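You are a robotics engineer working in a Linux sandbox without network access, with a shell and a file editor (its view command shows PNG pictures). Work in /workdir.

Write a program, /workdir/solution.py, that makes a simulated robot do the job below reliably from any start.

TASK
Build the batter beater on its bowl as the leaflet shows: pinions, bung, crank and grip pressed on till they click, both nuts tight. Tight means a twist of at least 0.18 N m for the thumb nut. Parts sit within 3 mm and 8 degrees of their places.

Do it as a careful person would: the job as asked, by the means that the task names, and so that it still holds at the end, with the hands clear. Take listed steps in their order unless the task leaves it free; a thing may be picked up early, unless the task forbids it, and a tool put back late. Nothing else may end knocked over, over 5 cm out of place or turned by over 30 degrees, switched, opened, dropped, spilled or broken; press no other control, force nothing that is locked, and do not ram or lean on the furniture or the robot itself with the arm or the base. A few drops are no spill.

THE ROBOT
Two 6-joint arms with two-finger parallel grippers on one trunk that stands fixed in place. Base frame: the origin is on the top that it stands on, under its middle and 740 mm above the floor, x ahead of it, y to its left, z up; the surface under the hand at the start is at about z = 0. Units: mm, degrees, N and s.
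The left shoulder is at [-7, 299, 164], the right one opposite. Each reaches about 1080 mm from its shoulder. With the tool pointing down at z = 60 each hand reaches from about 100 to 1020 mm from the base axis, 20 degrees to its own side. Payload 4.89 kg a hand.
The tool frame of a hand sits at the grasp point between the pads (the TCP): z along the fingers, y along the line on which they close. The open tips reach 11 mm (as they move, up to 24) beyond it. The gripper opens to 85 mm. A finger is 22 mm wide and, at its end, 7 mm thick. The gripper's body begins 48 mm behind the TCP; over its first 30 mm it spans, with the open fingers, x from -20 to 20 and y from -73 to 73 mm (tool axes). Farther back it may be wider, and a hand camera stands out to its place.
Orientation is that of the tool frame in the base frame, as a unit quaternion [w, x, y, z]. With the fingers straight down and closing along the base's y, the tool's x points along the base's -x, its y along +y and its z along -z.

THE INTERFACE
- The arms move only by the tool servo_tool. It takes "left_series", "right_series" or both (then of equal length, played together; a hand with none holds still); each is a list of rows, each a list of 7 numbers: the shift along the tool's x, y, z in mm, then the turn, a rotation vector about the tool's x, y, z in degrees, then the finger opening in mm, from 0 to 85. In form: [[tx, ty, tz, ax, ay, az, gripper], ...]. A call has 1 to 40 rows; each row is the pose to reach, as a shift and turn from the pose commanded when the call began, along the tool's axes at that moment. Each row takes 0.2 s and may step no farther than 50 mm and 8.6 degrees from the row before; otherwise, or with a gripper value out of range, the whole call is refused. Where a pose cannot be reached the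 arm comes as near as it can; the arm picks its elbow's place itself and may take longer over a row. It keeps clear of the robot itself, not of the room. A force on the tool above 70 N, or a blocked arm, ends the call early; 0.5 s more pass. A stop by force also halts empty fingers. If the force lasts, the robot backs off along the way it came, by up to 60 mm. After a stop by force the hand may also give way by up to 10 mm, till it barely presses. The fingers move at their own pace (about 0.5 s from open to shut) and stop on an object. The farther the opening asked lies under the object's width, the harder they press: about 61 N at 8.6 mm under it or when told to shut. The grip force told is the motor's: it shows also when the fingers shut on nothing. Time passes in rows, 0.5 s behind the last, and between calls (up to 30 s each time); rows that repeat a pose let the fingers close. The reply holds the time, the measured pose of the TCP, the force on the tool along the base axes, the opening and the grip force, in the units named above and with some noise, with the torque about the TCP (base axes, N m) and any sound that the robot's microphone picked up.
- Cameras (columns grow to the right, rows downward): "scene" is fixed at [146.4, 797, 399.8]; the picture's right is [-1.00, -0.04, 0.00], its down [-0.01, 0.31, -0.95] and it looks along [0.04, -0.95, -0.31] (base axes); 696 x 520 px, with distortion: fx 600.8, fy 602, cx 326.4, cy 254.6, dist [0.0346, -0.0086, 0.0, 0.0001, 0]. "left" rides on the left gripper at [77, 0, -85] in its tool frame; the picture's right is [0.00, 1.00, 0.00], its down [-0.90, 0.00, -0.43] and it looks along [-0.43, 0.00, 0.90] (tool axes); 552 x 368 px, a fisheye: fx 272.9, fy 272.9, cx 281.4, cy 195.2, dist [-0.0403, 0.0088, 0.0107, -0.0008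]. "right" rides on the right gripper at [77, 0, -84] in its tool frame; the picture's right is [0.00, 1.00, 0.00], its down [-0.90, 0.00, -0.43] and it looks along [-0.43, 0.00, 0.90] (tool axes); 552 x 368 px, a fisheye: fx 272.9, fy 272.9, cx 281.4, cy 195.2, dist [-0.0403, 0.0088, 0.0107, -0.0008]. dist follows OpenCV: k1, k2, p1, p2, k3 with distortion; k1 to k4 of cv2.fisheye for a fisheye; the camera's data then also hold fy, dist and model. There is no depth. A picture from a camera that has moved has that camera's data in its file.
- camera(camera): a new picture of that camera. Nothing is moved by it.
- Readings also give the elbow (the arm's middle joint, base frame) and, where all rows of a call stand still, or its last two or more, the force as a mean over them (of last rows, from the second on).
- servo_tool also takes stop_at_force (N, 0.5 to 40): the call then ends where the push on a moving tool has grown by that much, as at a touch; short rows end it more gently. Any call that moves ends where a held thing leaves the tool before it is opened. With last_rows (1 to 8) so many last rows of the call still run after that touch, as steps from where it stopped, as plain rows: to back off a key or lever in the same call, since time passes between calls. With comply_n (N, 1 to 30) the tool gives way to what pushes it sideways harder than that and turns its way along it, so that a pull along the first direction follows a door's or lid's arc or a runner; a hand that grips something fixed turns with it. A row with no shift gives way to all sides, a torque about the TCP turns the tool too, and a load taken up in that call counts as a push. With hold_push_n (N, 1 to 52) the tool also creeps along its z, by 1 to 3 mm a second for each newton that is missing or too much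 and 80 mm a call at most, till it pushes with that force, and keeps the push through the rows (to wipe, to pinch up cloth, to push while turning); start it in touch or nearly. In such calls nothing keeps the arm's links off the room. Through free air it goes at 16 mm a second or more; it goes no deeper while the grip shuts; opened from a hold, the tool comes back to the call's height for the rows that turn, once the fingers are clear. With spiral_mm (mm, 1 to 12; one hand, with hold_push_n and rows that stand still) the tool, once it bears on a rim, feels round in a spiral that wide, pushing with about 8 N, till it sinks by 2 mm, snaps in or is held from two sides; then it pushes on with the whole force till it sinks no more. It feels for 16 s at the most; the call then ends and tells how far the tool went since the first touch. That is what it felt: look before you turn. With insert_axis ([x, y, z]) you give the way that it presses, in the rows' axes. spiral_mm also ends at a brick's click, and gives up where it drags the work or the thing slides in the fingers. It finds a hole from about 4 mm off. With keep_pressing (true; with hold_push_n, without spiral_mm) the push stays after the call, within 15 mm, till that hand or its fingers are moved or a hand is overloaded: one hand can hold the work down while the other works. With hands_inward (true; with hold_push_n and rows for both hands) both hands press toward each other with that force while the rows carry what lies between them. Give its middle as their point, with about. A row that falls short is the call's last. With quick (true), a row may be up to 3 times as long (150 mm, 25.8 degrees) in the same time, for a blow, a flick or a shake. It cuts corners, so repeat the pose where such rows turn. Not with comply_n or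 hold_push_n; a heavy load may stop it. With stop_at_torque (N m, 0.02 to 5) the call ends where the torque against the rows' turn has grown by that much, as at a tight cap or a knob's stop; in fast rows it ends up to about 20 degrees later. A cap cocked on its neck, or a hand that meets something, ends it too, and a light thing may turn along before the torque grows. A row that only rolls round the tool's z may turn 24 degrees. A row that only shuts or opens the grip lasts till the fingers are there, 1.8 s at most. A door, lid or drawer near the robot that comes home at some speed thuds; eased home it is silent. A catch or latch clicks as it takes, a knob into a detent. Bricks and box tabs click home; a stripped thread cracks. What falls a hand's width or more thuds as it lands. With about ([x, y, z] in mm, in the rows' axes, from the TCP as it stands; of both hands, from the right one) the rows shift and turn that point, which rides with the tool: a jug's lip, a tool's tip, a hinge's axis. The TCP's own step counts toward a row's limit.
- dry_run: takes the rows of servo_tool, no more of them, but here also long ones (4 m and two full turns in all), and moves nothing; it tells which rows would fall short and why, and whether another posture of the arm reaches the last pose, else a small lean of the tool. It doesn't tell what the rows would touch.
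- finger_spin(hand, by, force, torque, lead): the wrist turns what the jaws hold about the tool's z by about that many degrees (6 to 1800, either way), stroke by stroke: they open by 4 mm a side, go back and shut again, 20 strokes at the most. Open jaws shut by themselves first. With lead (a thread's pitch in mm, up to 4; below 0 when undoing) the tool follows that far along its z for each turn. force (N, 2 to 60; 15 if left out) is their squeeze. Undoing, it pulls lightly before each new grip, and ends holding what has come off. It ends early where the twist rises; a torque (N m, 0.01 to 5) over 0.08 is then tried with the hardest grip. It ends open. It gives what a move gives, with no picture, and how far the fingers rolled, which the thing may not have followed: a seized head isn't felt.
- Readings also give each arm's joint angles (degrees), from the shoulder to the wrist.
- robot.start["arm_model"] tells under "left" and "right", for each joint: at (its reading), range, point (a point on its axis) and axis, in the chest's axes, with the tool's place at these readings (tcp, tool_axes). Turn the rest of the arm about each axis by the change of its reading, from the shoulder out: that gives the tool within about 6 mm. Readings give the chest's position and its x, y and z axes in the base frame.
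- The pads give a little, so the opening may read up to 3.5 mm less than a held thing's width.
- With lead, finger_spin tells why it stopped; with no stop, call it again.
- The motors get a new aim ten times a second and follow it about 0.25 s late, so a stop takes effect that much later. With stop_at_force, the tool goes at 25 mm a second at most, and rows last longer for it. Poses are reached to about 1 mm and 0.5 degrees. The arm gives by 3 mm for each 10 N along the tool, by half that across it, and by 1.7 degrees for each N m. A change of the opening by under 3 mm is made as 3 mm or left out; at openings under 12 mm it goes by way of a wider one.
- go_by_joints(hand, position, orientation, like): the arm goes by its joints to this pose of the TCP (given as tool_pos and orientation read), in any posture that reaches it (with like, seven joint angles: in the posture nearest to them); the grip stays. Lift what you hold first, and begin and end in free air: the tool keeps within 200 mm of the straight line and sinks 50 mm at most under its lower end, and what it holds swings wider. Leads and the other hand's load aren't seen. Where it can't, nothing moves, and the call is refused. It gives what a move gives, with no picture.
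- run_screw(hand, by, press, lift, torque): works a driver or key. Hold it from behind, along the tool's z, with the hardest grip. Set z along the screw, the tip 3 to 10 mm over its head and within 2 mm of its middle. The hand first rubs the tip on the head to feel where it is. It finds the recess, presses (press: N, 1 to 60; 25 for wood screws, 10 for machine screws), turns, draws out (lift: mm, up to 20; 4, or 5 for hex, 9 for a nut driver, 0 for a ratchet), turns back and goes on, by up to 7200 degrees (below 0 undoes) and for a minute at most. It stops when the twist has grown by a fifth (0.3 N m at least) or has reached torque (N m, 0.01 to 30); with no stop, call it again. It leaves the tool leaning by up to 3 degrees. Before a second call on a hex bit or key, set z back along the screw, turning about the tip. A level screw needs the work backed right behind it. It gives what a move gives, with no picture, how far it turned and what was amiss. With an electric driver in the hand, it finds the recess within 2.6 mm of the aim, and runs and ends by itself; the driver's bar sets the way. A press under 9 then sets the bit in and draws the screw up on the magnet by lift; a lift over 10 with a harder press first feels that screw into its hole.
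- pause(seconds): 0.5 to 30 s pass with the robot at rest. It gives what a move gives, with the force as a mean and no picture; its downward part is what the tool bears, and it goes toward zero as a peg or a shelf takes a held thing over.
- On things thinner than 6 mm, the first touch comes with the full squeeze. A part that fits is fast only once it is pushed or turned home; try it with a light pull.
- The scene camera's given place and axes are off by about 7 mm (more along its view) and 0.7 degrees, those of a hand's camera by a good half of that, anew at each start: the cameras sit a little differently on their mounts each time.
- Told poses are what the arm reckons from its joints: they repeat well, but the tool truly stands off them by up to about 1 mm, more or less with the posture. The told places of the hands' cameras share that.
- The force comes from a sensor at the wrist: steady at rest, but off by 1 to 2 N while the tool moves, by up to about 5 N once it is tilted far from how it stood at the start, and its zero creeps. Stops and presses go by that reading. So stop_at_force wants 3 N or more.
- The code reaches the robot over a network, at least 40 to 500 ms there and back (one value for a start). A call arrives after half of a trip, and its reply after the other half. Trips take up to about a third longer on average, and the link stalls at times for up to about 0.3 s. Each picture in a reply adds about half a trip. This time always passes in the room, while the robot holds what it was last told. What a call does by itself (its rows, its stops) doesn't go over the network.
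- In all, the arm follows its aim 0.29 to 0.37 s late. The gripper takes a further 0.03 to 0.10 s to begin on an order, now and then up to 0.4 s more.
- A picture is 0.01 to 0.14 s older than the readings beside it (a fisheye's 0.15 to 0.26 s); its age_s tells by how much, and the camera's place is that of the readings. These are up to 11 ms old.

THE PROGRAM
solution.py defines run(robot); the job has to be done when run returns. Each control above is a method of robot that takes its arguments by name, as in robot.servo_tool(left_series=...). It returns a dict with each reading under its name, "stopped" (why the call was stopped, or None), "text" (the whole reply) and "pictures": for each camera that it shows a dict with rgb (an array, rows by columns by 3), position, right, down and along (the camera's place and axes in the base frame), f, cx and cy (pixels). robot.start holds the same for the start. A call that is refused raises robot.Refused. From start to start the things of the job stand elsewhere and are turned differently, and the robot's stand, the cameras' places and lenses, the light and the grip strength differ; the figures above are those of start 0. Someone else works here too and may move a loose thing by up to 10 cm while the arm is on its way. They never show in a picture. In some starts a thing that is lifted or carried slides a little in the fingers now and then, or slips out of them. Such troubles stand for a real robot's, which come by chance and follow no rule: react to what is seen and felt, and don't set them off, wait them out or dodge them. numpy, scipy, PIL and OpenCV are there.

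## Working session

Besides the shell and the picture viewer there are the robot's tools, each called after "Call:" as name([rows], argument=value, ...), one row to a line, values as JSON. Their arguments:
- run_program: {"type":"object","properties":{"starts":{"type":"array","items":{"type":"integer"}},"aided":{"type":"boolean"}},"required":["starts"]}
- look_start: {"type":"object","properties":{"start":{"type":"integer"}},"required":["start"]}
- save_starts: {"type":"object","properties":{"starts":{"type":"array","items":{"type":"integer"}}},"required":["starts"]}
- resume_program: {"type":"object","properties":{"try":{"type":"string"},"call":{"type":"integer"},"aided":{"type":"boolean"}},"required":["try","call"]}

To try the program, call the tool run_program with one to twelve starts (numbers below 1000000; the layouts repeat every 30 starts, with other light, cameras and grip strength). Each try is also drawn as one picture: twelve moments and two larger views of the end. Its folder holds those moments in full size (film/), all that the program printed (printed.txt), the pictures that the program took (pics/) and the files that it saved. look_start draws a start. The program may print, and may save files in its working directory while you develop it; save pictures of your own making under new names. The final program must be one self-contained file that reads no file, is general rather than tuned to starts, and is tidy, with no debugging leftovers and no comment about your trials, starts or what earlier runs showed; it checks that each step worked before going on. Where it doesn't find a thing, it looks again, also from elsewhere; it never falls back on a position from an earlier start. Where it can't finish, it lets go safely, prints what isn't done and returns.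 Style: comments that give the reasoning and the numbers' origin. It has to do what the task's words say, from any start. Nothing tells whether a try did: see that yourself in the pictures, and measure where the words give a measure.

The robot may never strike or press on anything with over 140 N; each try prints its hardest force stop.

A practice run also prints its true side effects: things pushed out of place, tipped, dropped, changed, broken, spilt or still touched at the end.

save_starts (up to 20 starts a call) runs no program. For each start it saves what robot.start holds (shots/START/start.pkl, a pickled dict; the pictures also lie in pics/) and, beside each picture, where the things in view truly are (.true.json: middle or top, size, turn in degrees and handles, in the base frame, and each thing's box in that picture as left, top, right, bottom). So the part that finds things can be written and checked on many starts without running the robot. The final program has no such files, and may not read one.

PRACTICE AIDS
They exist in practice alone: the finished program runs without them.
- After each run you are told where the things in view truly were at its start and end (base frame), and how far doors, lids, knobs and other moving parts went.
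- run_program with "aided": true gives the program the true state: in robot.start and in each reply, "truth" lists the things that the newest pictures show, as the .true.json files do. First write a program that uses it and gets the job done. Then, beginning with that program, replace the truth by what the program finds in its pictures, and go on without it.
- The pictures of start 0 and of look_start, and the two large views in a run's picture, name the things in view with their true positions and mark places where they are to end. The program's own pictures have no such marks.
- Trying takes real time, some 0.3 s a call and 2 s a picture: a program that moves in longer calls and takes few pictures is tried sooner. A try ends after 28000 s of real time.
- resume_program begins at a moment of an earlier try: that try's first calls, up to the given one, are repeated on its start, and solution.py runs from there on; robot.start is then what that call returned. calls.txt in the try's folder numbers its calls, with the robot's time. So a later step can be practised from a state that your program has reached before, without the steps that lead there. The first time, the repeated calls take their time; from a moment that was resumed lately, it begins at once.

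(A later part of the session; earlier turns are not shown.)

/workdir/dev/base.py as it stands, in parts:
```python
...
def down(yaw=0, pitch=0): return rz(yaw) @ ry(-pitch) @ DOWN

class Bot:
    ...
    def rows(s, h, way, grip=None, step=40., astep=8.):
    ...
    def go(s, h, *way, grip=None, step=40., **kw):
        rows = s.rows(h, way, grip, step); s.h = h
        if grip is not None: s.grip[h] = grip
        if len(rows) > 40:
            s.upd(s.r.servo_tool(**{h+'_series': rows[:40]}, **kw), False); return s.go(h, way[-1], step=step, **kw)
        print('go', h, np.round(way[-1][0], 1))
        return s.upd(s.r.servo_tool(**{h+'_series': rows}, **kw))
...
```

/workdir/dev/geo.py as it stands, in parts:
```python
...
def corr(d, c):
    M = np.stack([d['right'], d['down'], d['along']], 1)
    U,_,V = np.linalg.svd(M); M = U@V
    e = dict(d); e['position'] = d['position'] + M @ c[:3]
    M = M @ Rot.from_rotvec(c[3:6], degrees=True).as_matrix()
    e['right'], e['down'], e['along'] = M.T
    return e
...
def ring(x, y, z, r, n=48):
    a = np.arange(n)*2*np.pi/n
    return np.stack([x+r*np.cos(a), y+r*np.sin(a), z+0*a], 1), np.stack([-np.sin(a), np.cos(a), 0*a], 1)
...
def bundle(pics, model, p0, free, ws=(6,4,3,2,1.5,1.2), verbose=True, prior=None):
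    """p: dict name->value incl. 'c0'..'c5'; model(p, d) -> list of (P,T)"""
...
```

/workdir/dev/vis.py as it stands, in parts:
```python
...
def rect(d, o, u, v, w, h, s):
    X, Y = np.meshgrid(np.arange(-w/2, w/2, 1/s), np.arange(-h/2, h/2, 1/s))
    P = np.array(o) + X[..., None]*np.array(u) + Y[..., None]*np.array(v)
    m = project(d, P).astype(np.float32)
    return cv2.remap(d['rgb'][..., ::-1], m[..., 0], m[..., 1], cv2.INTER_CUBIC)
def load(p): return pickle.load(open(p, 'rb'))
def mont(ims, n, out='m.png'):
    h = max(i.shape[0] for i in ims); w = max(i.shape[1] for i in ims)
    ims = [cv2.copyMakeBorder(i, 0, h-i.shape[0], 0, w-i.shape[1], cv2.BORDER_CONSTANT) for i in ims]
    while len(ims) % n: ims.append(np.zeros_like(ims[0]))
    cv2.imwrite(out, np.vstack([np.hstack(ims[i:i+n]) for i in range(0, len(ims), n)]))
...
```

```bash
cd /workdir; cat > dev/g2.py <<'EOF'
from geo import *
import json
pics = [load(f'runs/005_start11/v{k:02d}.pkl') for k in (19,20,21,22,23,24,25,26,27,30,31)]
p = {f'c{i}': 0. for i in range(6)}
p.update(x=52,y=201,a=-1,z=20,R=73,h=34,hr=7.5,fx=-36,fy=-36,fr=8,bx=262,by=198,ba=-1,bz=19,bh=47,br=3.6,bc=6.5)
def model(p,d):
    c,s=np.cos(np.radians(p['a'])),np.sin(np.radians(p['a']))
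    f=lambda u,v:(p['x']+c*u-s*v,p['y']+s*u+c*v)
    L=[ring(*f(0,0),p['z'],p['R'],80),ring(*f(0,p['h']),p['z'],p['hr'],20),ring(*f(0,-p['h']),p['z'],p['hr'],20),ring(*f(p['fx'],p['fy']),p['z'],p['fr'],20)]
    c,s=np.cos(np.radians(p['ba'])),np.sin(np.radians(p['ba']))
    f=lambda u,v:(p['bx']+c*u-s*v,p['by']+s*u+c*v)
    return L+[ring(*f(0,0),p['bz'],p['bc'],20),ring(*f(0,p['bh']),p['bz'],p['br'],12),ring(*f(0,-p['bh']),p['bz'],p['br'],12)]
C=[f'c{i}' for i in range(6)]
p=bundle(pics,model,p,C,ws=(10,8,6,4))
p=bundle(pics,model,p,[k for k in p if k!='bz'],ws=(4,3,2,1.5,1.2))
print({k: round(float(v), 2) for k, v in p.items()})
json.dump({k: float(v) for k, v in p.items()}, open(f'dev/cal_005r.json', 'w'))
c=np.array([p[k] for k in C])
def grid(d,o,u,v,w,h,s,step=10,g=0.8):
    im=rect(d,o,u,v,w,h,s); im=(255*(im/255.)**g).astype(np.uint8)
    for t in np.arange(-200,200,step):
        X=int((t+w/2)*s); Y=int((t+h/2)*s)
        if 0<=X<im.shape[1]: im[::3,X]=(0,0,255); cv2.putText(im,str(int(t)),(X+2,12),0,0.4,(0,255,255))
        if 0<=Y<im.shape[0]: im[Y,::3]=(0,0,255); cv2.putText(im,str(int(np.dot(o,v)+t)*int(np.sign(sum(v)))),(2,Y-2),0,0.4,(0,255,255))
    return im
L=lambda k: corr(load(f'runs/005_start11/v{k:02d}.pkl'),c)
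ims=[grid(L(29),[191,154,70],[0,1,0],[0,0,-1],70,130,7),grid(L(28),[191,154,70],[0,1,0],[0,0,-1],70,130,7),grid(L(25),[193,244,70],[1,0,0],[0,0,-1],70,130,7),grid(L(21),[191,154,70],[0,1,0],[0,0,-1],70,130,7),
grid(L(25),[52,201,50],[0,1,0],[0,0,-1],70,130,7),grid(L(25),[99,200,50],[0,1,0],[0,0,-1],70,130,7),grid(L(28),[99,200,50],[0,1,0],[0,0,-1],70,130,7),grid(L(29),[125,200,50],[0,1,0],[0,0,-1],70,130,7)]
mont(ims,4)
EOF
python3 dev/g2.py
```

```text
10 1237 0.65 [-2.9   1.99  1.37 -0.24  0.14 -0.24]
8 1404 0.431 [-1.64  2.87  0.23 -0.15 -0.21 -0.44]
6 1391 0.391 [-1.52  2.9   0.12 -0.16 -0.24 -0.46]
4 1208 0.31 [-1.63  3.16  0.25 -0.1  -0.21 -0.43]
4 1231 0.192 [-2.49  3.62 -1.42 -0.11  0.02 -0.3 ]
3 1319 0.176 [-2.53  3.65 -1.48 -0.12  0.04 -0.29]
2 1150 0.152 [-2.54  3.64 -1.52 -0.12  0.04 -0.31]
1.5 954 0.104 [-2.57  3.69 -1.58 -0.11  0.05 -0.3 ]
1.2 862 0.103 [-2.58  3.69 -1.6  -0.09  0.05 -0.31]
{'c0': -2.58, 'c1': 3.69, 'c2': -1.6, 'c3': -0.09, 'c4': 0.05, 'c5': -0.31, 'x': 52.07, 'y': 200.53, 'a': -0.71, 'z': 22.78, 'R': 72.81, 'h': 34.06, 'hr': 7.82, 'fx': -40.31, 'fy': -33.14, 'fr': 8.67, 'bx': 262.14, 'by': 197.52, 'ba': -0.85, 'bz': 19.0, 'bh': 46.03, 'br': 2.9, 'bc': 6.13}
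```

View /workdir/m.png

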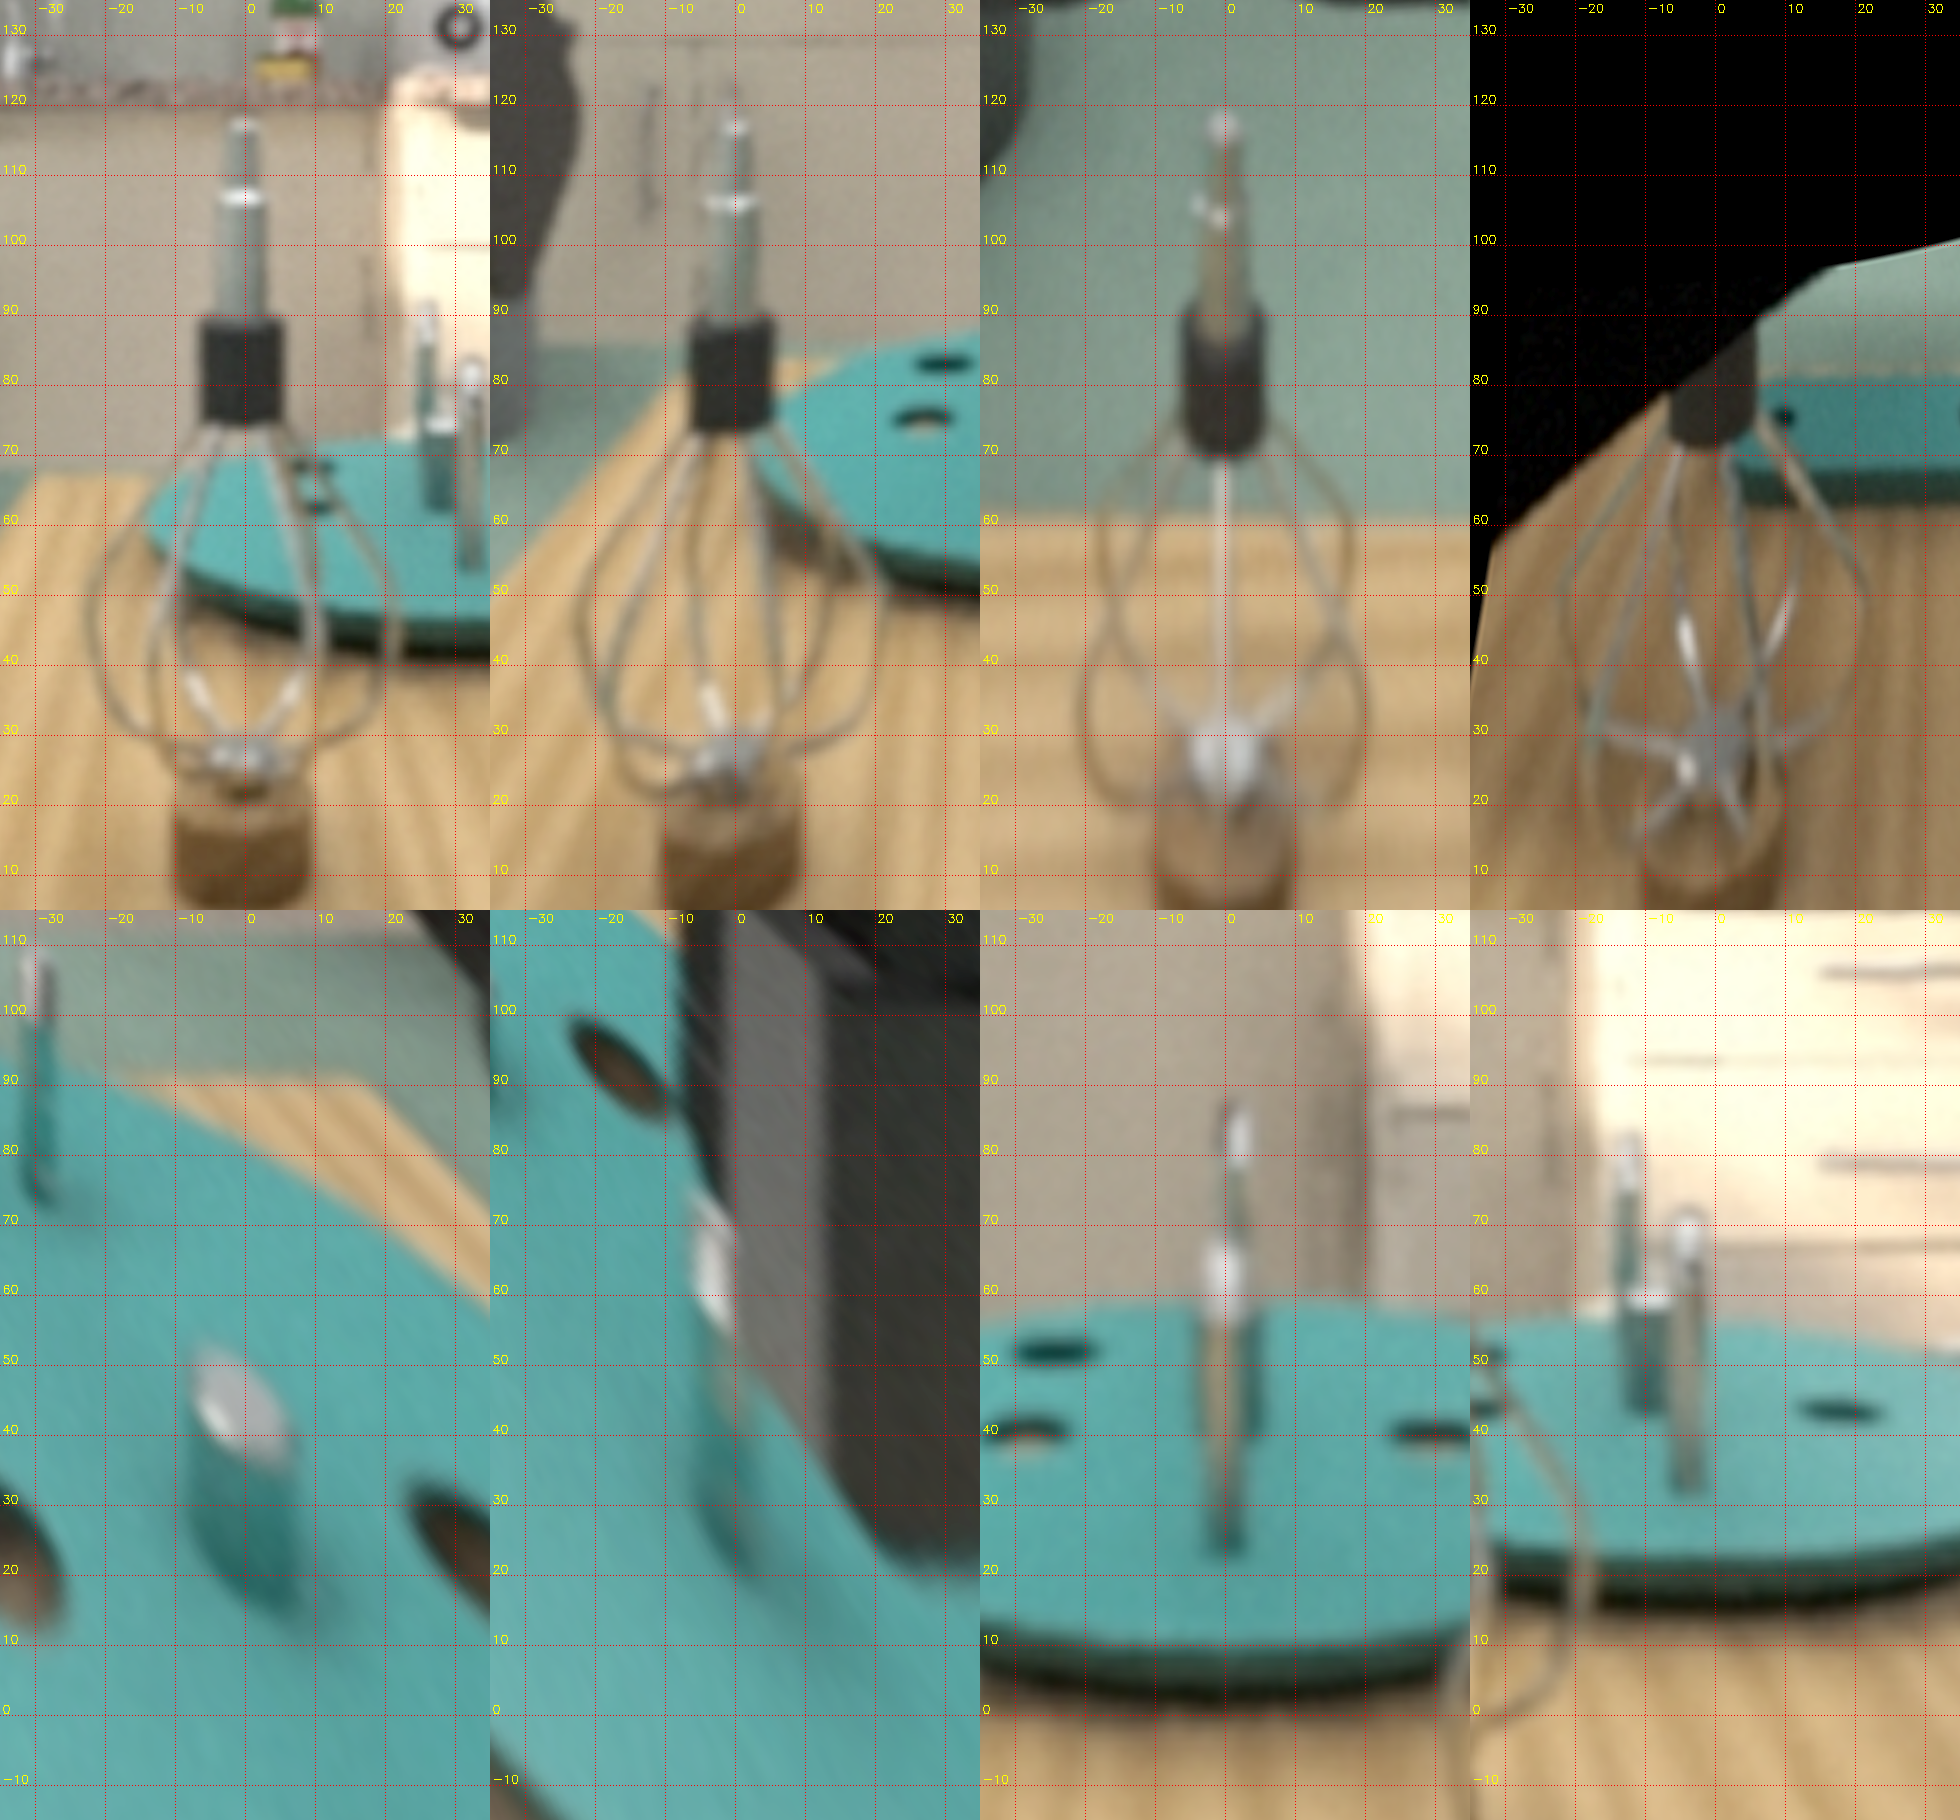

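```bash
cd /workdir; cat > dev/g3.py <<'EOF'
from geo import *
import json
p=json.load(open('dev/cal_007_start14.json')); c=np.array([p[f'c{i}'] for i in range(6)])
pics=[load(f'runs/007_start14/v{k:02d}.pkl') for k in (11,12,13,14)]
p={k:v for k,v in p.items() if k[0]=='c'}
p.update(x=133,y=-24,a=-3,z=88,R=70,Ri=67,h=34,sz=15,sr=6.5,sb=3.5,x2=133,y2=-24)
def model(p,d):
    c,s=np.cos(np.radians(p['a'])),np.sin(np.radians(p['a']))
    f=lambda u,v:(p['x2']+c*u-s*v,p['y2']+s*u+c*v)
    return [ring(p['x'],p['y'],p['z'],p['R'],80),ring(p['x'],p['y'],p['z'],p['Ri'],80)]+[ring(*f(0,k*p['h']),p['sz'],r,20) for k in (1,-1) for r in (p['sr'],p['sb'])]
p=bundle(pics,model,p,[k for k in p if k[0]!='c'],ws=(2,2,1.5,1.2))
print({k: round(float(v), 2) for k, v in p.items()})
def grid(d,o,u,v,w,h,s,step=10,g=0.8):
    im=rect(d,o,u,v,w,h,s); im=(255*(im/255.)**g).astype(np.uint8)
    for t in np.arange(-200,200,step):
        X=int((t+w/2)*s); Y=int((t+h/2)*s)
        if 0<=X<im.shape[1]: im[::3,X]=(0,0,255); cv2.putText(im,str(int(np.dot(o,u)+t)),(X+2,12),0,0.4,(0,255,255))
        if 0<=Y<im.shape[0]: im[Y,::3]=(0,0,255); cv2.putText(im,str(int(np.dot(o,v)+t)*int(np.sign(sum(v)))),(2,Y-2),0,0.4,(0,255,255))
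    return im
ims=[grid(corr(d,c),[60,0,z],[1,0,0],[0,-1,0],80,80,6,g=.5) for z in (100,) for d in pics]
ims+=[grid(corr(d,c),[135,10,15],[1,0,0],[0,-1,0],30,30,16,5) for d in pics]
p=json.load(open('dev/cal_006_start11.json')); c=np.array([p[f'c{i}'] for i in range(6)])
L=lambda k: corr(load(f'runs/006_start11/v{k:02d}.pkl'),c)
ims+=[grid(L(22),[60,0,100],[1,0,0],[0,-1,0],80,80,6,g=.5),grid(L(21),[60,0,100],[1,0,0],[0,-1,0],80,80,6,g=.5),grid(L(18),[188,-168,40],[1,0,0],[0,0,-1],60,60,8),grid(L(19),[258,-180,30],[1,0,0],[0,0,-1],60,60,8)]
ims+=[grid(L(2),[185,-238,30],[0,1,0],[0,0,-1],60,60,8),grid(L(3),[185,-298,20],[0,1,0],[0,0,-1],60,60,8),grid(L(18),[5,-164,20],[0,1,0],[0,0,-1],60,60,8),grid(L(9),[258,-205,20],[1,0,0],[0,-1,0],80,80,6)]
mont(ims,4)
EOF
python3 dev/g3.py
```

```text
2 405 0.252 [-2.67  0.93  2.81 -0.36  0.34  0.44]
2 511 0.217 [-2.67  0.93  2.81 -0.36  0.34  0.44]
1.5 457 0.205 [-2.67  0.93  2.81 -0.36  0.34  0.44]
1.2 408 0.15 [-2.67  0.93  2.81 -0.36  0.34  0.44]
{'c0': -2.67, 'c1': 0.93, 'c2': 2.81, 'c3': -0.36, 'c4': 0.34, 'c5': 0.44, 'x': 132.77, 'y': -23.97, 'a': -2.59, 'z': 88.75, 'R': 69.98, 'Ri': 67.34, 'h': 33.84, 'sz': 14.79, 'sr': 7.66, 'sb': 3.16, 'x2': 133.45, 'y2': -23.96}
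```

View /workdir/m.png

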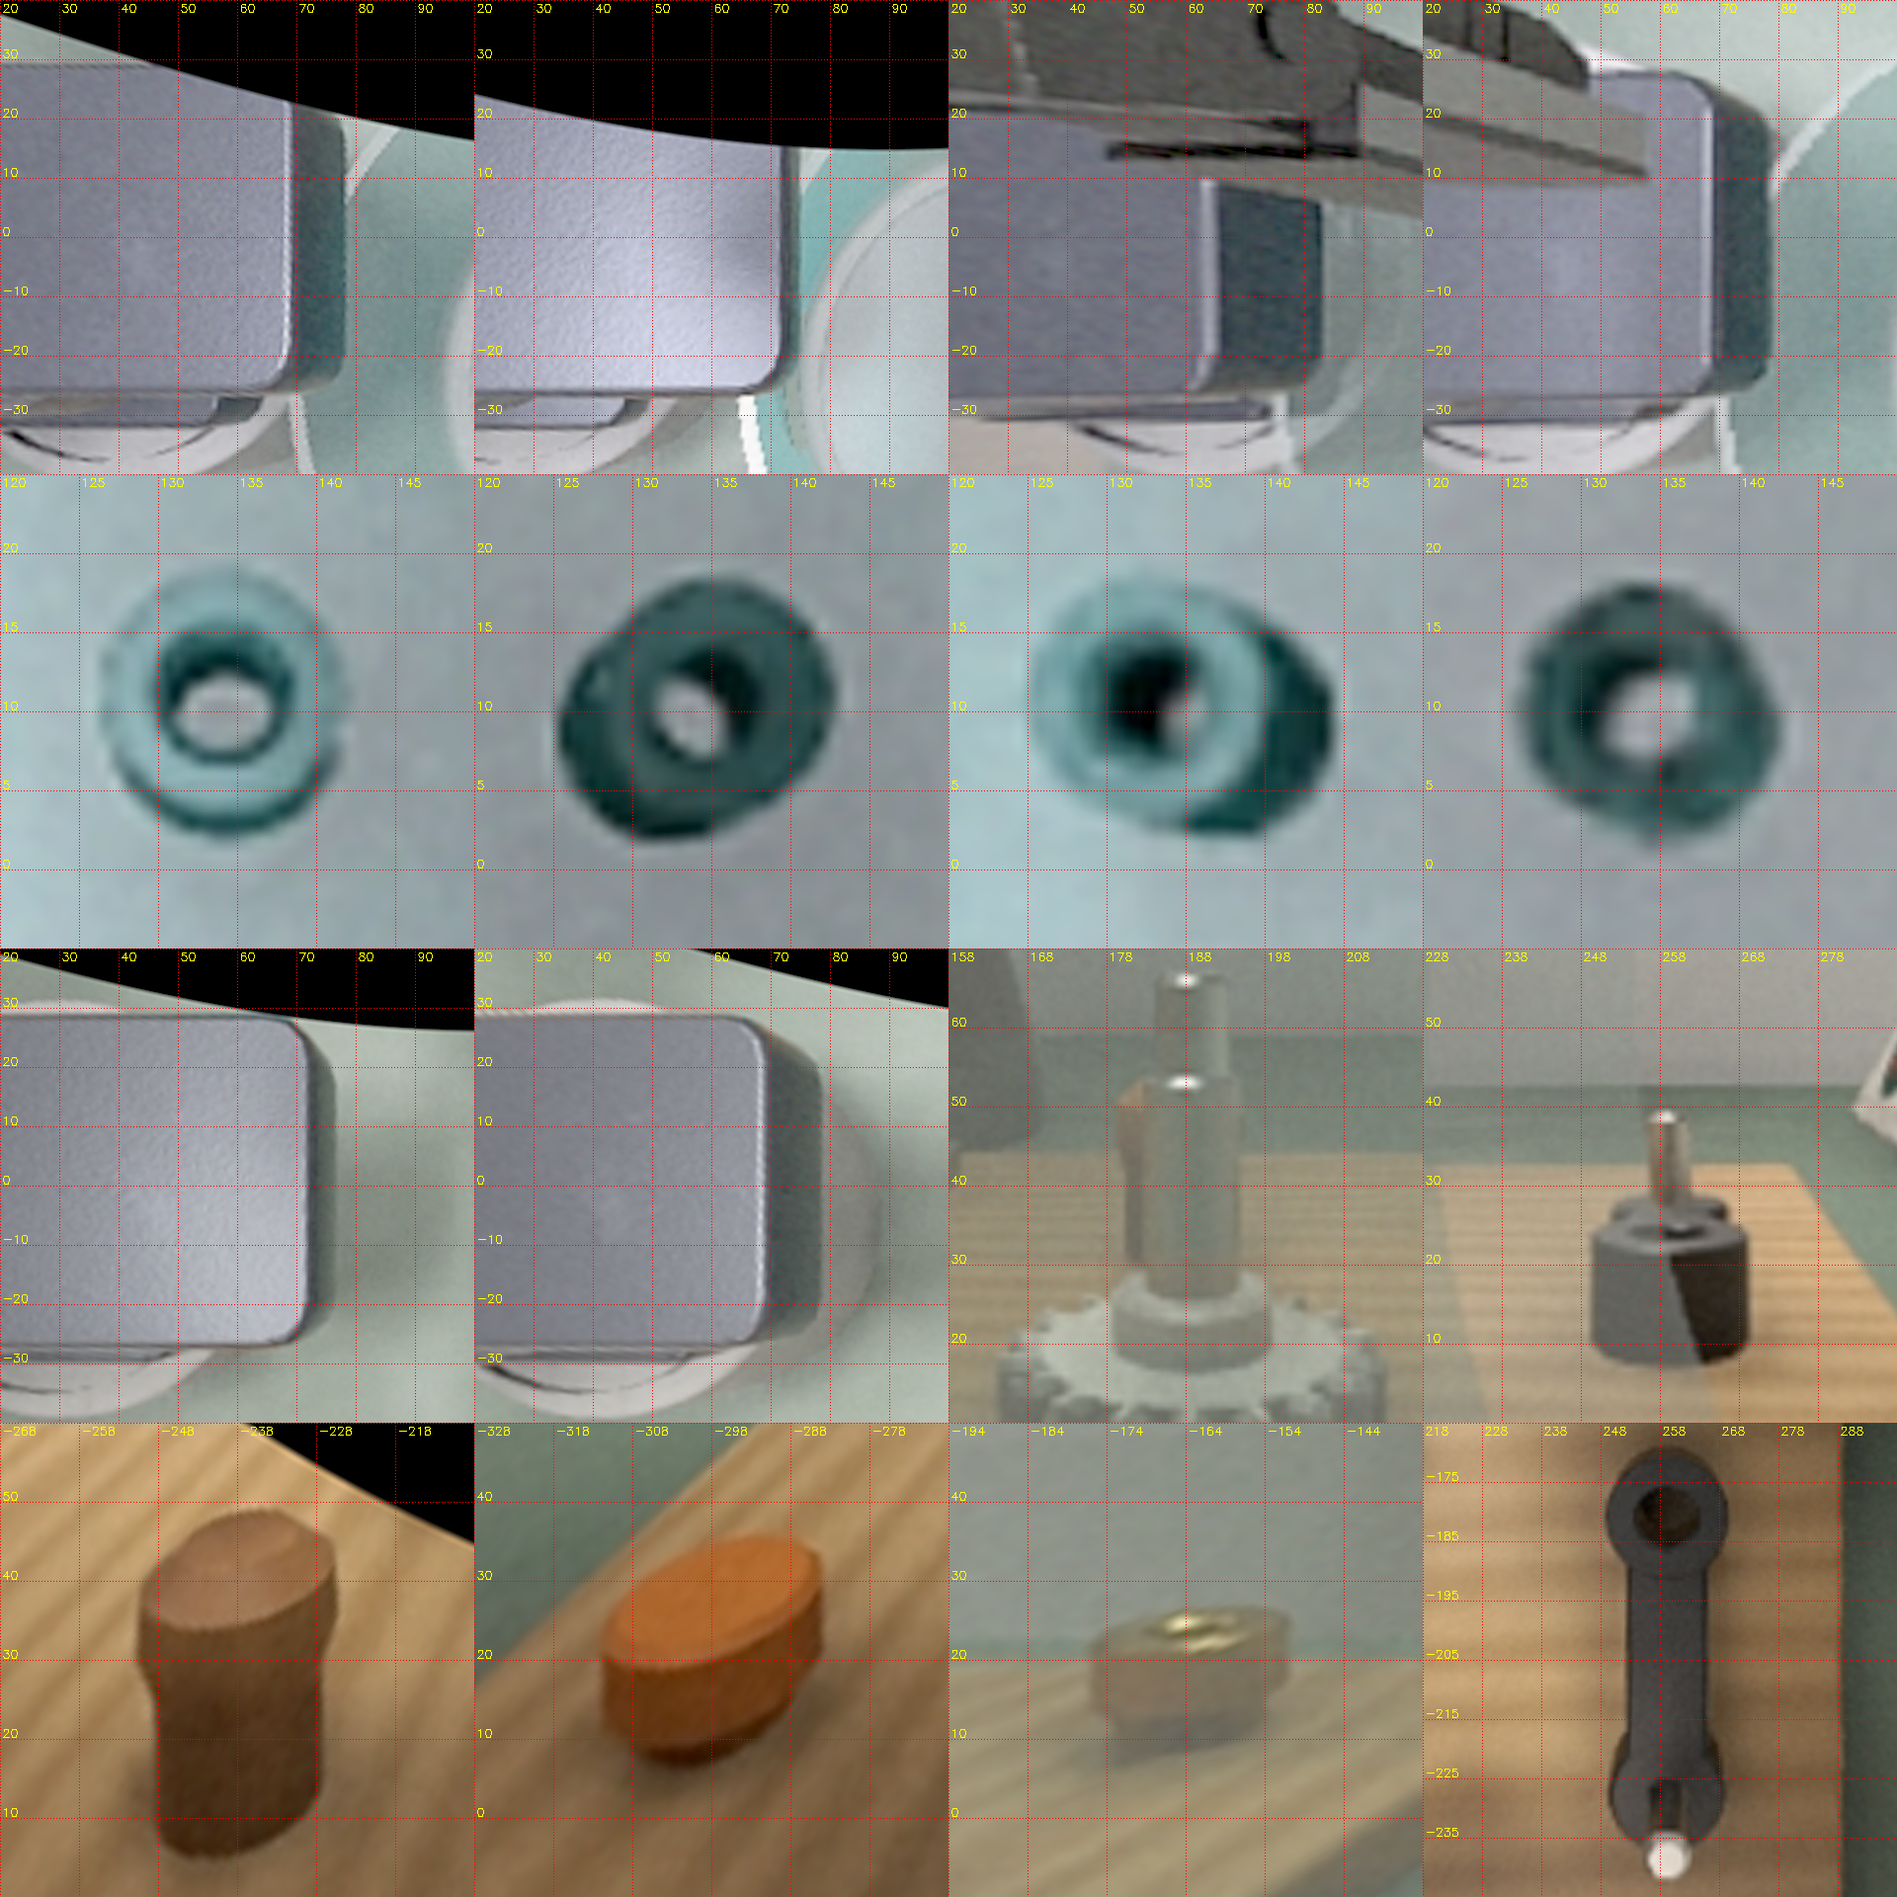

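```bash
cd /workdir; cat > dev/e4.py <<'EOF'
def run(robot):
    b = Bot(robot); L = 'left'
    def ok(h, P, yaw, pitch, via=None):
        R = down(yaw, pitch)
        way = [(np.array(P)+[0, 0, 90], R), (P, R)]
        if via is not None: way = [(via, R)]+way
        t = robot.dry_run(**{h+'_series': b.rows(h, way, 36, 60, 30)})['text']
        return 'ok' if t.startswith('every') else ('arm' if 'other arm' in t else 'body' if 'body' in t else 'j')
    def table(h, P, yaws, pitches, via=None):
        for yaw in yaws: print(h, P, 'yaw', yaw, {p: ok(h, P, yaw, p, via) for p in pitches})
    table(L, [63, -296, 37], [-90], [0, 2, 4, 6, 8])
    table(L, [5, -296, 37], [-90], [0, 2, 4, 6, 8])
    for y in (-292, -288, -284): table(L, [63, y, 37], [-90], [0]); table(L, [5, y, 37], [-90], [0])
    table(L, [121, -300, 34], [-90], [0]); table(L, [185, -302, 40], [-90], [0]); table(L, [5, -230, 38], [-90], [0]); table(L, [63, -164, 34], [-90, -126, -162, -180], [0])
    table(L, [5, -164, 38], [-90], [0, -4, -8, -12])
    table(L, [5, -164, 38], [-180, -135], [0, 4, 8, 12])
    table(L, [5, -114, 38], [-90], [0, -10, -20, -30])
    table(L, [5, -114, 38], [-180, -135], [0, 10, 20, 30, 40])
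    table(L, [63, -114, 34], [-90, -180], [0, 5, 10, 20])
    table(L, [121, -114, 45], [-90, -180], [0])
    via = [200, -60, 230]
    for x in (90, 100, 110, 120):
        for y in (-30, 0, 44): print(x, y, [ok(L, [x, y, 125], yaw, 0, via) for yaw in (-45, -90, -135, -180, -215)])
    b.go(L, ([130, -200, 200], down(-90)))
    b.go('right', ([-210, -330, 680], down(110)))
    table(L, [63, -296, 37], [-90], [0, 2, 4, 6, 8])
    table(L, [5, -296, 37], [-90], [0, 2, 4, 6, 8])
    b.go(L, ([260, -60, 300], down(-70)), ([300, 150, 300], down(-90)))
    table(L, [262, 200, 34], [-90], [0]); table(L, [262, 250, 34], [-90], [0])
    b.go(L, ([260, 180, 400], down(-60)), ([170, 110, 480], down(-90)))
    b.go(L, ([100, 120, 620], down(-90)), ([-20, 170, 680], down(-90)), ([-130, 240, 680], down(-90)))
    R = 'right'
    b.go(R, ([-130, -240, 680], down(90)), ([-20, -170, 680], down(90)), ([100, -120, 620], down(90)))
    b.go(R, ([170, -110, 480], down(90)), ([180, -100, 220], down(90)))
    table(R, [5, -114, 38], [0, 90, 135, 180], [0, 10, -10]); table(R, [5, -164, 38], [0, 90, 135, 180], [0]);  table(R, [63, -114, 38], [90, 180], [0])
    for P in ([52, 184, 48], [52, 250, 48], [192, 294, 115]): table(R, P, [90, 135, 180], [0], [200, 150, 230])
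EOF
cat dev/base.py dev/e4.py > solution.py; sed -n 1,12p runs/007_start14/calls.txt
```

```text
1 1.4 s servo_tool
2 2.6 s servo_tool
3 5.1 s servo_tool
4 9.2 s servo_tool
5 12.5 s servo_tool
6 15.5 s servo_tool
7 17.5 s servo_tool
8 17.9 s camera
9 18.3 s dry_run
10 18.7 s dry_run
11 19.0 s dry_run
12 19.3 s dry_run
```

Call:
resume_program(try="runs/007_start14", call=7)

```text
start 14: the program ran to its end; ended at 95 s after 165 calls; force stops 0; side effects: none; picture: runs/008_start14/film.png
truly, at the start (base frame, mm): whisking bowl middle [133.0, -24.0, 44.0], turned -93.0 degrees; wire whisk head middle [192.0, 245.0, 64.0], turned -90.0 degrees; wire whisk head middle [192.0, 155.0, 64.0], turned -90.0 degrees; gear deck middle [52.0, 200.0, 39.0], turned -90.0 degrees; beater bush middle [5.0, -164.0, 17.0], turned -90.0 degrees; bridge post middle [121.0, -164.0, 24.0], turned -90.0 degrees; beater bush middle [5.0, -230.0, 17.0], turned -90.0 degrees; bridge post middle [121.0, -230.0, 24.0], turned -90.0 degrees; gear washer middle [121.0, -296.0, 15.0], turned -90.0 degrees; drive gear middle [188.0, -168.0, 38.0], turned -90.0 degrees; gear bridge middle [262.0, 200.0, 15.0], turned 0.0 degrees; thumb nut middle [5.0, -296.0, 17.0], turned -90.0 degrees; small pinion middle [63.0, -230.0, 15.0], turned -90.0 degrees; thumb nut middle [63.0, -296.0, 17.0], turned -90.0 degrees; beater crank middle [258.0, -204.0, 22.0], turned -90.0 degrees; crank grip middle [185.0, -238.0, 27.0], turned -90.0 degrees
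truly, at the end (base frame, mm): whisking bowl middle [133.0, -24.0, 44.0], turned -93.0 degrees; wire whisk head middle [192.0, 245.0, 64.0], turned -90.0 degrees; wire whisk head middle [192.0, 155.0, 64.0], turned -90.0 degrees; gear deck middle [52.0, 200.0, 39.0], turned -90.0 degrees; beater bush middle [5.0, -164.0, 17.0], turned -90.0 degrees; bridge post middle [121.0, -164.0, 24.0], turned -90.0 degrees; beater bush middle [5.0, -230.0, 17.0], turned -90.0 degrees; bridge post middle [121.0, -230.0, 24.0], turned -90.0 degrees; gear washer middle [121.0, -296.0, 15.0], turned -90.0 degrees; drive gear middle [188.0, -168.0, 38.0], turned -90.0 degrees; gear bridge middle [262.0, 200.0, 15.0], turned 0.0 degrees; small pinion middle [63.0, -164.0, 15.0], turned -90.0 degrees; thumb nut middle [5.0, -296.0, 17.0], turned -90.0 degrees; small pinion middle [63.0, -230.0, 15.0], turned -90.0 degrees; thumb nut middle [63.0, -296.0, 17.0], turned -90.0 degrees; beater crank middle [258.0, -204.0, 22.0], turned -90.0 degrees
-6.9, 0.0, 37.9, 31.0, 90.2, 23.7]}
left [63, -296, 37] yaw -90 {0: 'arm', 2: 'arm', 4: 'arm', 6: 'arm', 8: 'ok'}
left [5, -296, 37] yaw -90 {0: 'arm', 2: 'ok', 4: 'ok', 6: 'ok', 8: 'ok'}
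go left [300 150 300]
    {'time_s': 71.1, 'tool_pos': [298.8, 150.1, 300.2], 'orientation': [0.002, 0.706, 0.708, -0.002], 'force': [-0.5, -0.6, 0.2], 'moment': [0.09, -0.08, 0.02], 'finger_gap': 36.5, 'gripper_force': 0.1, 'joint angles': [26.4, -21.8, 0.0, 114.2, 92.4, 89.7, -63.4]}
left [262, 200, 34] yaw -90 {0: 'ok'}
left [262, 250, 34] yaw -90 {0: 'ok'}
go left [170 110 480]
    {'time_s': 74.4, 'tool_pos': [170.6, 109.1, 479.9], 'orientation': [0.0, 0.707, 0.707, 0.004], 'force': [0.2, -0.1, 0.3], 'moment': [0.01, 0.04, 0.02], 'finger_gap': 36.5, 'gripper_force': 0.0, 'joint angles': [46.8, -21.3, 0.0, 86.9, 65.5, 90.4, -43.2]}
go left [-130  240  680]
    {'time_s': 77.8, 'tool_pos': [-127.9, 240.7, 682.0], 'orientation': [-0.001, 0.707, 0.707, 0.0], 'force': [0.4, -0.6, 0.5], 'moment': [0.09, 0.05, 0.0], 'finger_gap': 36.5, 'gripper_force': 0.0, 'joint angles': [105.2, -9.6, 0.0, 39.1, 29.5, 89.9, 15.2]}
go right [ 100 -120  620]
    {'time_s': 81.2, 'tool_pos': [98.9, -119.6, 620.0], 'orientation': [0.001, 0.71, -0.705, 0.0], 'force': [-0.4, 0.0, 0.5], 'moment': [-0.02, -0.06, 0.01], 'finger_gap': 85.1, 'gripper_force': 0.2, 'joint angles': [56.4, -13.2, 0.0, 56.7, 43.3, 90.0, -34.1]}
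go right [ 180 -100  220]
    {'time_s': 84.5, 'tool_pos': [181.4, -100.1, 220.9], 'orientation': [0.0, -0.707, 0.707, -0.001], 'force': [-0.2, 0.1, -0.2], 'moment': [-0.02, -0.03, 0.01], 'finger_gap': 85.1, 'gripper_force': 0.1, 'joint angles': [46.3, -23.0, 0.0, 126.6, 103.7, 90.1, -43.7]}
right [5, -114, 38] yaw 0 {0: 'ok', 10: 'ok', -10: 'ok'}
right [5, -114, 38] yaw 90 {0: 'ok', 10: 'ok', -10: 'ok'}
right [5, -114, 38] yaw 135 {0: 'ok', 10: 'ok', -10: 'ok'}
right [5, -114, 38] yaw 180 {0: 'ok', 10: 'ok', -10: 'ok'}
right [5, -164, 38] yaw 0 {0: 'ok'}
right [5, -164, 38] yaw 90 {0: 'ok'}
right [5, -164, 38] yaw 135 {0: 'ok'}
right [5, -164, 38] yaw 180 {0: 'ok'}
right [63, -114, 38] yaw 90 {0: 'ok'}
right [63, -114, 38] yaw 180 {0: 'ok'}
right [52, 184, 48] yaw 90 {0: 'ok'}
right [52, 184, 48] yaw 135 {0: 'ok'}
right [52, 184, 48] yaw 180 {0: 'ok'}
right [52, 250, 48] yaw 90 {0: 'ok'}
right [52, 250, 48] yaw 135 {0: 'ok'}
right [52, 250, 48] yaw 180 {0: 'ok'}
right [192, 294, 115] yaw 90 {0: 'ok'}
right [192, 294, 115] yaw 135 {0: 'ok'}
right [192, 294, 115] yaw 180 {0: 'ok'}
```

```bash
cd /workdir; R=$(ls -d runs/* | tail -1); echo $R; cut -c1-420 $R/printed.txt | sed "s/'orientation.*'joint/'joint/"
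```

```text
runs/008_start14
left [63, -296, 37] yaw -90 {0: 'arm', 2: 'arm', 4: 'arm', 6: 'arm', 8: 'ok'}
left [5, -296, 37] yaw -90 {0: 'arm', 2: 'arm', 4: 'ok', 6: 'ok', 8: 'ok'}
left [63, -292, 37] yaw -90 {0: 'arm'}
left [5, -292, 37] yaw -90 {0: 'arm'}
left [63, -288, 37] yaw -90 {0: 'arm'}
left [5, -288, 37] yaw -90 {0: 'ok'}
left [63, -284, 37] yaw -90 {0: 'ok'}
left [5, -284, 37] yaw -90 {0: 'ok'}
left [121, -300, 34] yaw -90 {0: 'ok'}
left [185, -302, 40] yaw -90 {0: 'ok'}
left [5, -230, 38] yaw -90 {0: 'ok'}
left [63, -164, 34] yaw -90 {0: 'ok'}
left [63, -164, 34] yaw -126 {0: 'ok'}
left [63, -164, 34] yaw -162 {0: 'ok'}
left [63, -164, 34] yaw -180 {0: 'ok'}
left [5, -164, 38] yaw -90 {0: 'body', -4: 'ok', -8: 'ok', -12: 'ok'}
left [5, -164, 38] yaw -180 {0: 'body', 4: 'ok', 8: 'ok', 12: 'ok'}
left [5, -164, 38] yaw -135 {0: 'body', 4: 'body', 8: 'body', 12: 'body'}
left [5, -114, 38] yaw -90 {0: 'body', -10: 'body', -20: 'ok', -30: 'ok'}
left [5, -114, 38] yaw -180 {0: 'body', 10: 'ok', 20: 'ok', 30: 'ok', 40: 'ok'}
left [5, -114, 38] yaw -135 {0: 'body', 10: 'body', 20: 'ok', 30: 'ok', 40: 'body'}
left [63, -114, 34] yaw -90 {0: 'ok', 5: 'ok', 10: 'ok', 20: 'ok'}
left [63, -114, 34] yaw -180 {0: 'ok', 5: 'ok', 10: 'ok', 20: 'ok'}
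left [121, -114, 45] yaw -90 {0: 'ok'}
left [121, -114, 45] yaw -180 {0: 'ok'}
90 -30 ['ok', 'ok', 'ok', 'ok', 'ok']
90 0 ['ok', 'ok', 'ok', 'ok', 'ok']
90 44 ['ok', 'ok', 'ok', 'ok', 'ok']
100 -30 ['ok', 'ok', 'ok', 'ok', 'ok']
100 0 ['ok', 'ok', 'ok', 'ok', 'ok']
100 44 ['ok', 'ok', 'ok', 'ok', 'ok']
110 -30 ['ok', 'ok', 'ok', 'ok', 'ok']
110 0 ['ok', 'ok', 'ok', 'ok', 'ok']
110 44 ['ok', 'ok', 'ok', 'ok', 'ok']
120 -30 ['ok', 'ok', 'ok', 'ok', 'ok']
120 0 ['ok', 'ok', 'ok', 'ok', 'ok']
120 44 ['ok', 'ok', 'ok', 'ok', 'ok']
go left [ 130 -200  200]
    {'time_s': 62.4, 'tool_pos': [130.7, -199.3, 199.9], 'joint angles': [70.9, 18.8, 0.0, 89.8, 108.6, 89.6, -19.0]}
go right [-210 -330  680]
    {'time_s': 64.2, 'tool_pos': [-209.8, -330.7, 679.9], 'joint angles': [133.7, -6.9, 0.0, 37.9, 31.0, 90.2, 23.7]}
left [63, -296, 37] yaw -90 {0: 'arm', 2: 'arm', 4: 'arm', 6: 'arm', 8: 'ok'}
left [5, -296, 37] yaw -90 {0: 'arm', 2: 'ok', 4: 'ok', 6: 'ok', 8: 'ok'}
go left [300 150 300]
    {'time_s': 71.1, 'tool_pos': [298.8, 150.1, 300.2], 'joint angles': [26.4, -21.8, 0.0, 114.2, 92.4, 89.7, -63.4]}
left [262, 200, 34] yaw -90 {0: 'ok'}
left [262, 250, 34] yaw -90 {0: 'ok'}
go left [170 110 480]
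    {'time_s': 74.4, 'tool_pos': [170.6, 109.1, 479.9], 'joint angles': [46.8, -21.3, 0.0, 86.9, 65.5, 90.4, -43.2]}
go left [-130  240  680]
    {'time_s': 77.8, 'tool_pos': [-127.9, 240.7, 682.0], 'joint angles': [105.2, -9.6, 0.0, 39.1, 29.5, 89.9, 15.2]}
go right [ 100 -120  620]
    {'time_s': 81.2, 'tool_pos': [98.9, -119.6, 620.0], 'joint angles': [56.4, -13.2, 0.0, 56.7, 43.3, 90.0, -34.1]}
go right [ 180 -100  220]
    {'time_s': 84.5, 'tool_pos': [181.4, -100.1, 220.9], 'joint angles': [46.3, -23.0, 0.0, 126.6, 103.7, 90.1, -43.7]}
right [5, -114, 38] yaw 0 {0: 'ok', 10: 'ok', -10: 'ok'}
right [5, -114, 38] yaw 90 {0: 'ok', 10: 'ok', -10: 'ok'}
right [5, -114, 38] yaw 135 {0: 'ok', 10: 'ok', -10: 'ok'}
right [5, -114, 38] yaw 180 {0: 'ok', 10: 'ok', -10: 'ok'}
right [5, -164, 38] yaw 0 {0: 'ok'}
right [5, -164, 38] yaw 90 {0: 'ok'}
right [5, -164, 38] yaw 135 {0: 'ok'}
right [5, -164, 38] yaw 180 {0: 'ok'}
right [63, -114, 38] yaw 90 {0: 'ok'}
right [63, -114, 38] yaw 180 {0: 'ok'}
right [52, 184, 48] yaw 90 {0: 'ok'}
right [52, 184, 48] yaw 135 {0: 'ok'}
right [52, 184, 48] yaw 180 {0: 'ok'}
right [52, 250, 48] yaw 90 {0: 'ok'}
right [52, 250, 48] yaw 135 {0: 'ok'}
right [52, 250, 48] yaw 180 {0: 'ok'}
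right [192, 294, 115] yaw 90 {0: 'ok'}
right [192, 294, 115] yaw 135 {0: 'ok'}
right [192, 294, 115] yaw 180 {0: 'ok'}
```

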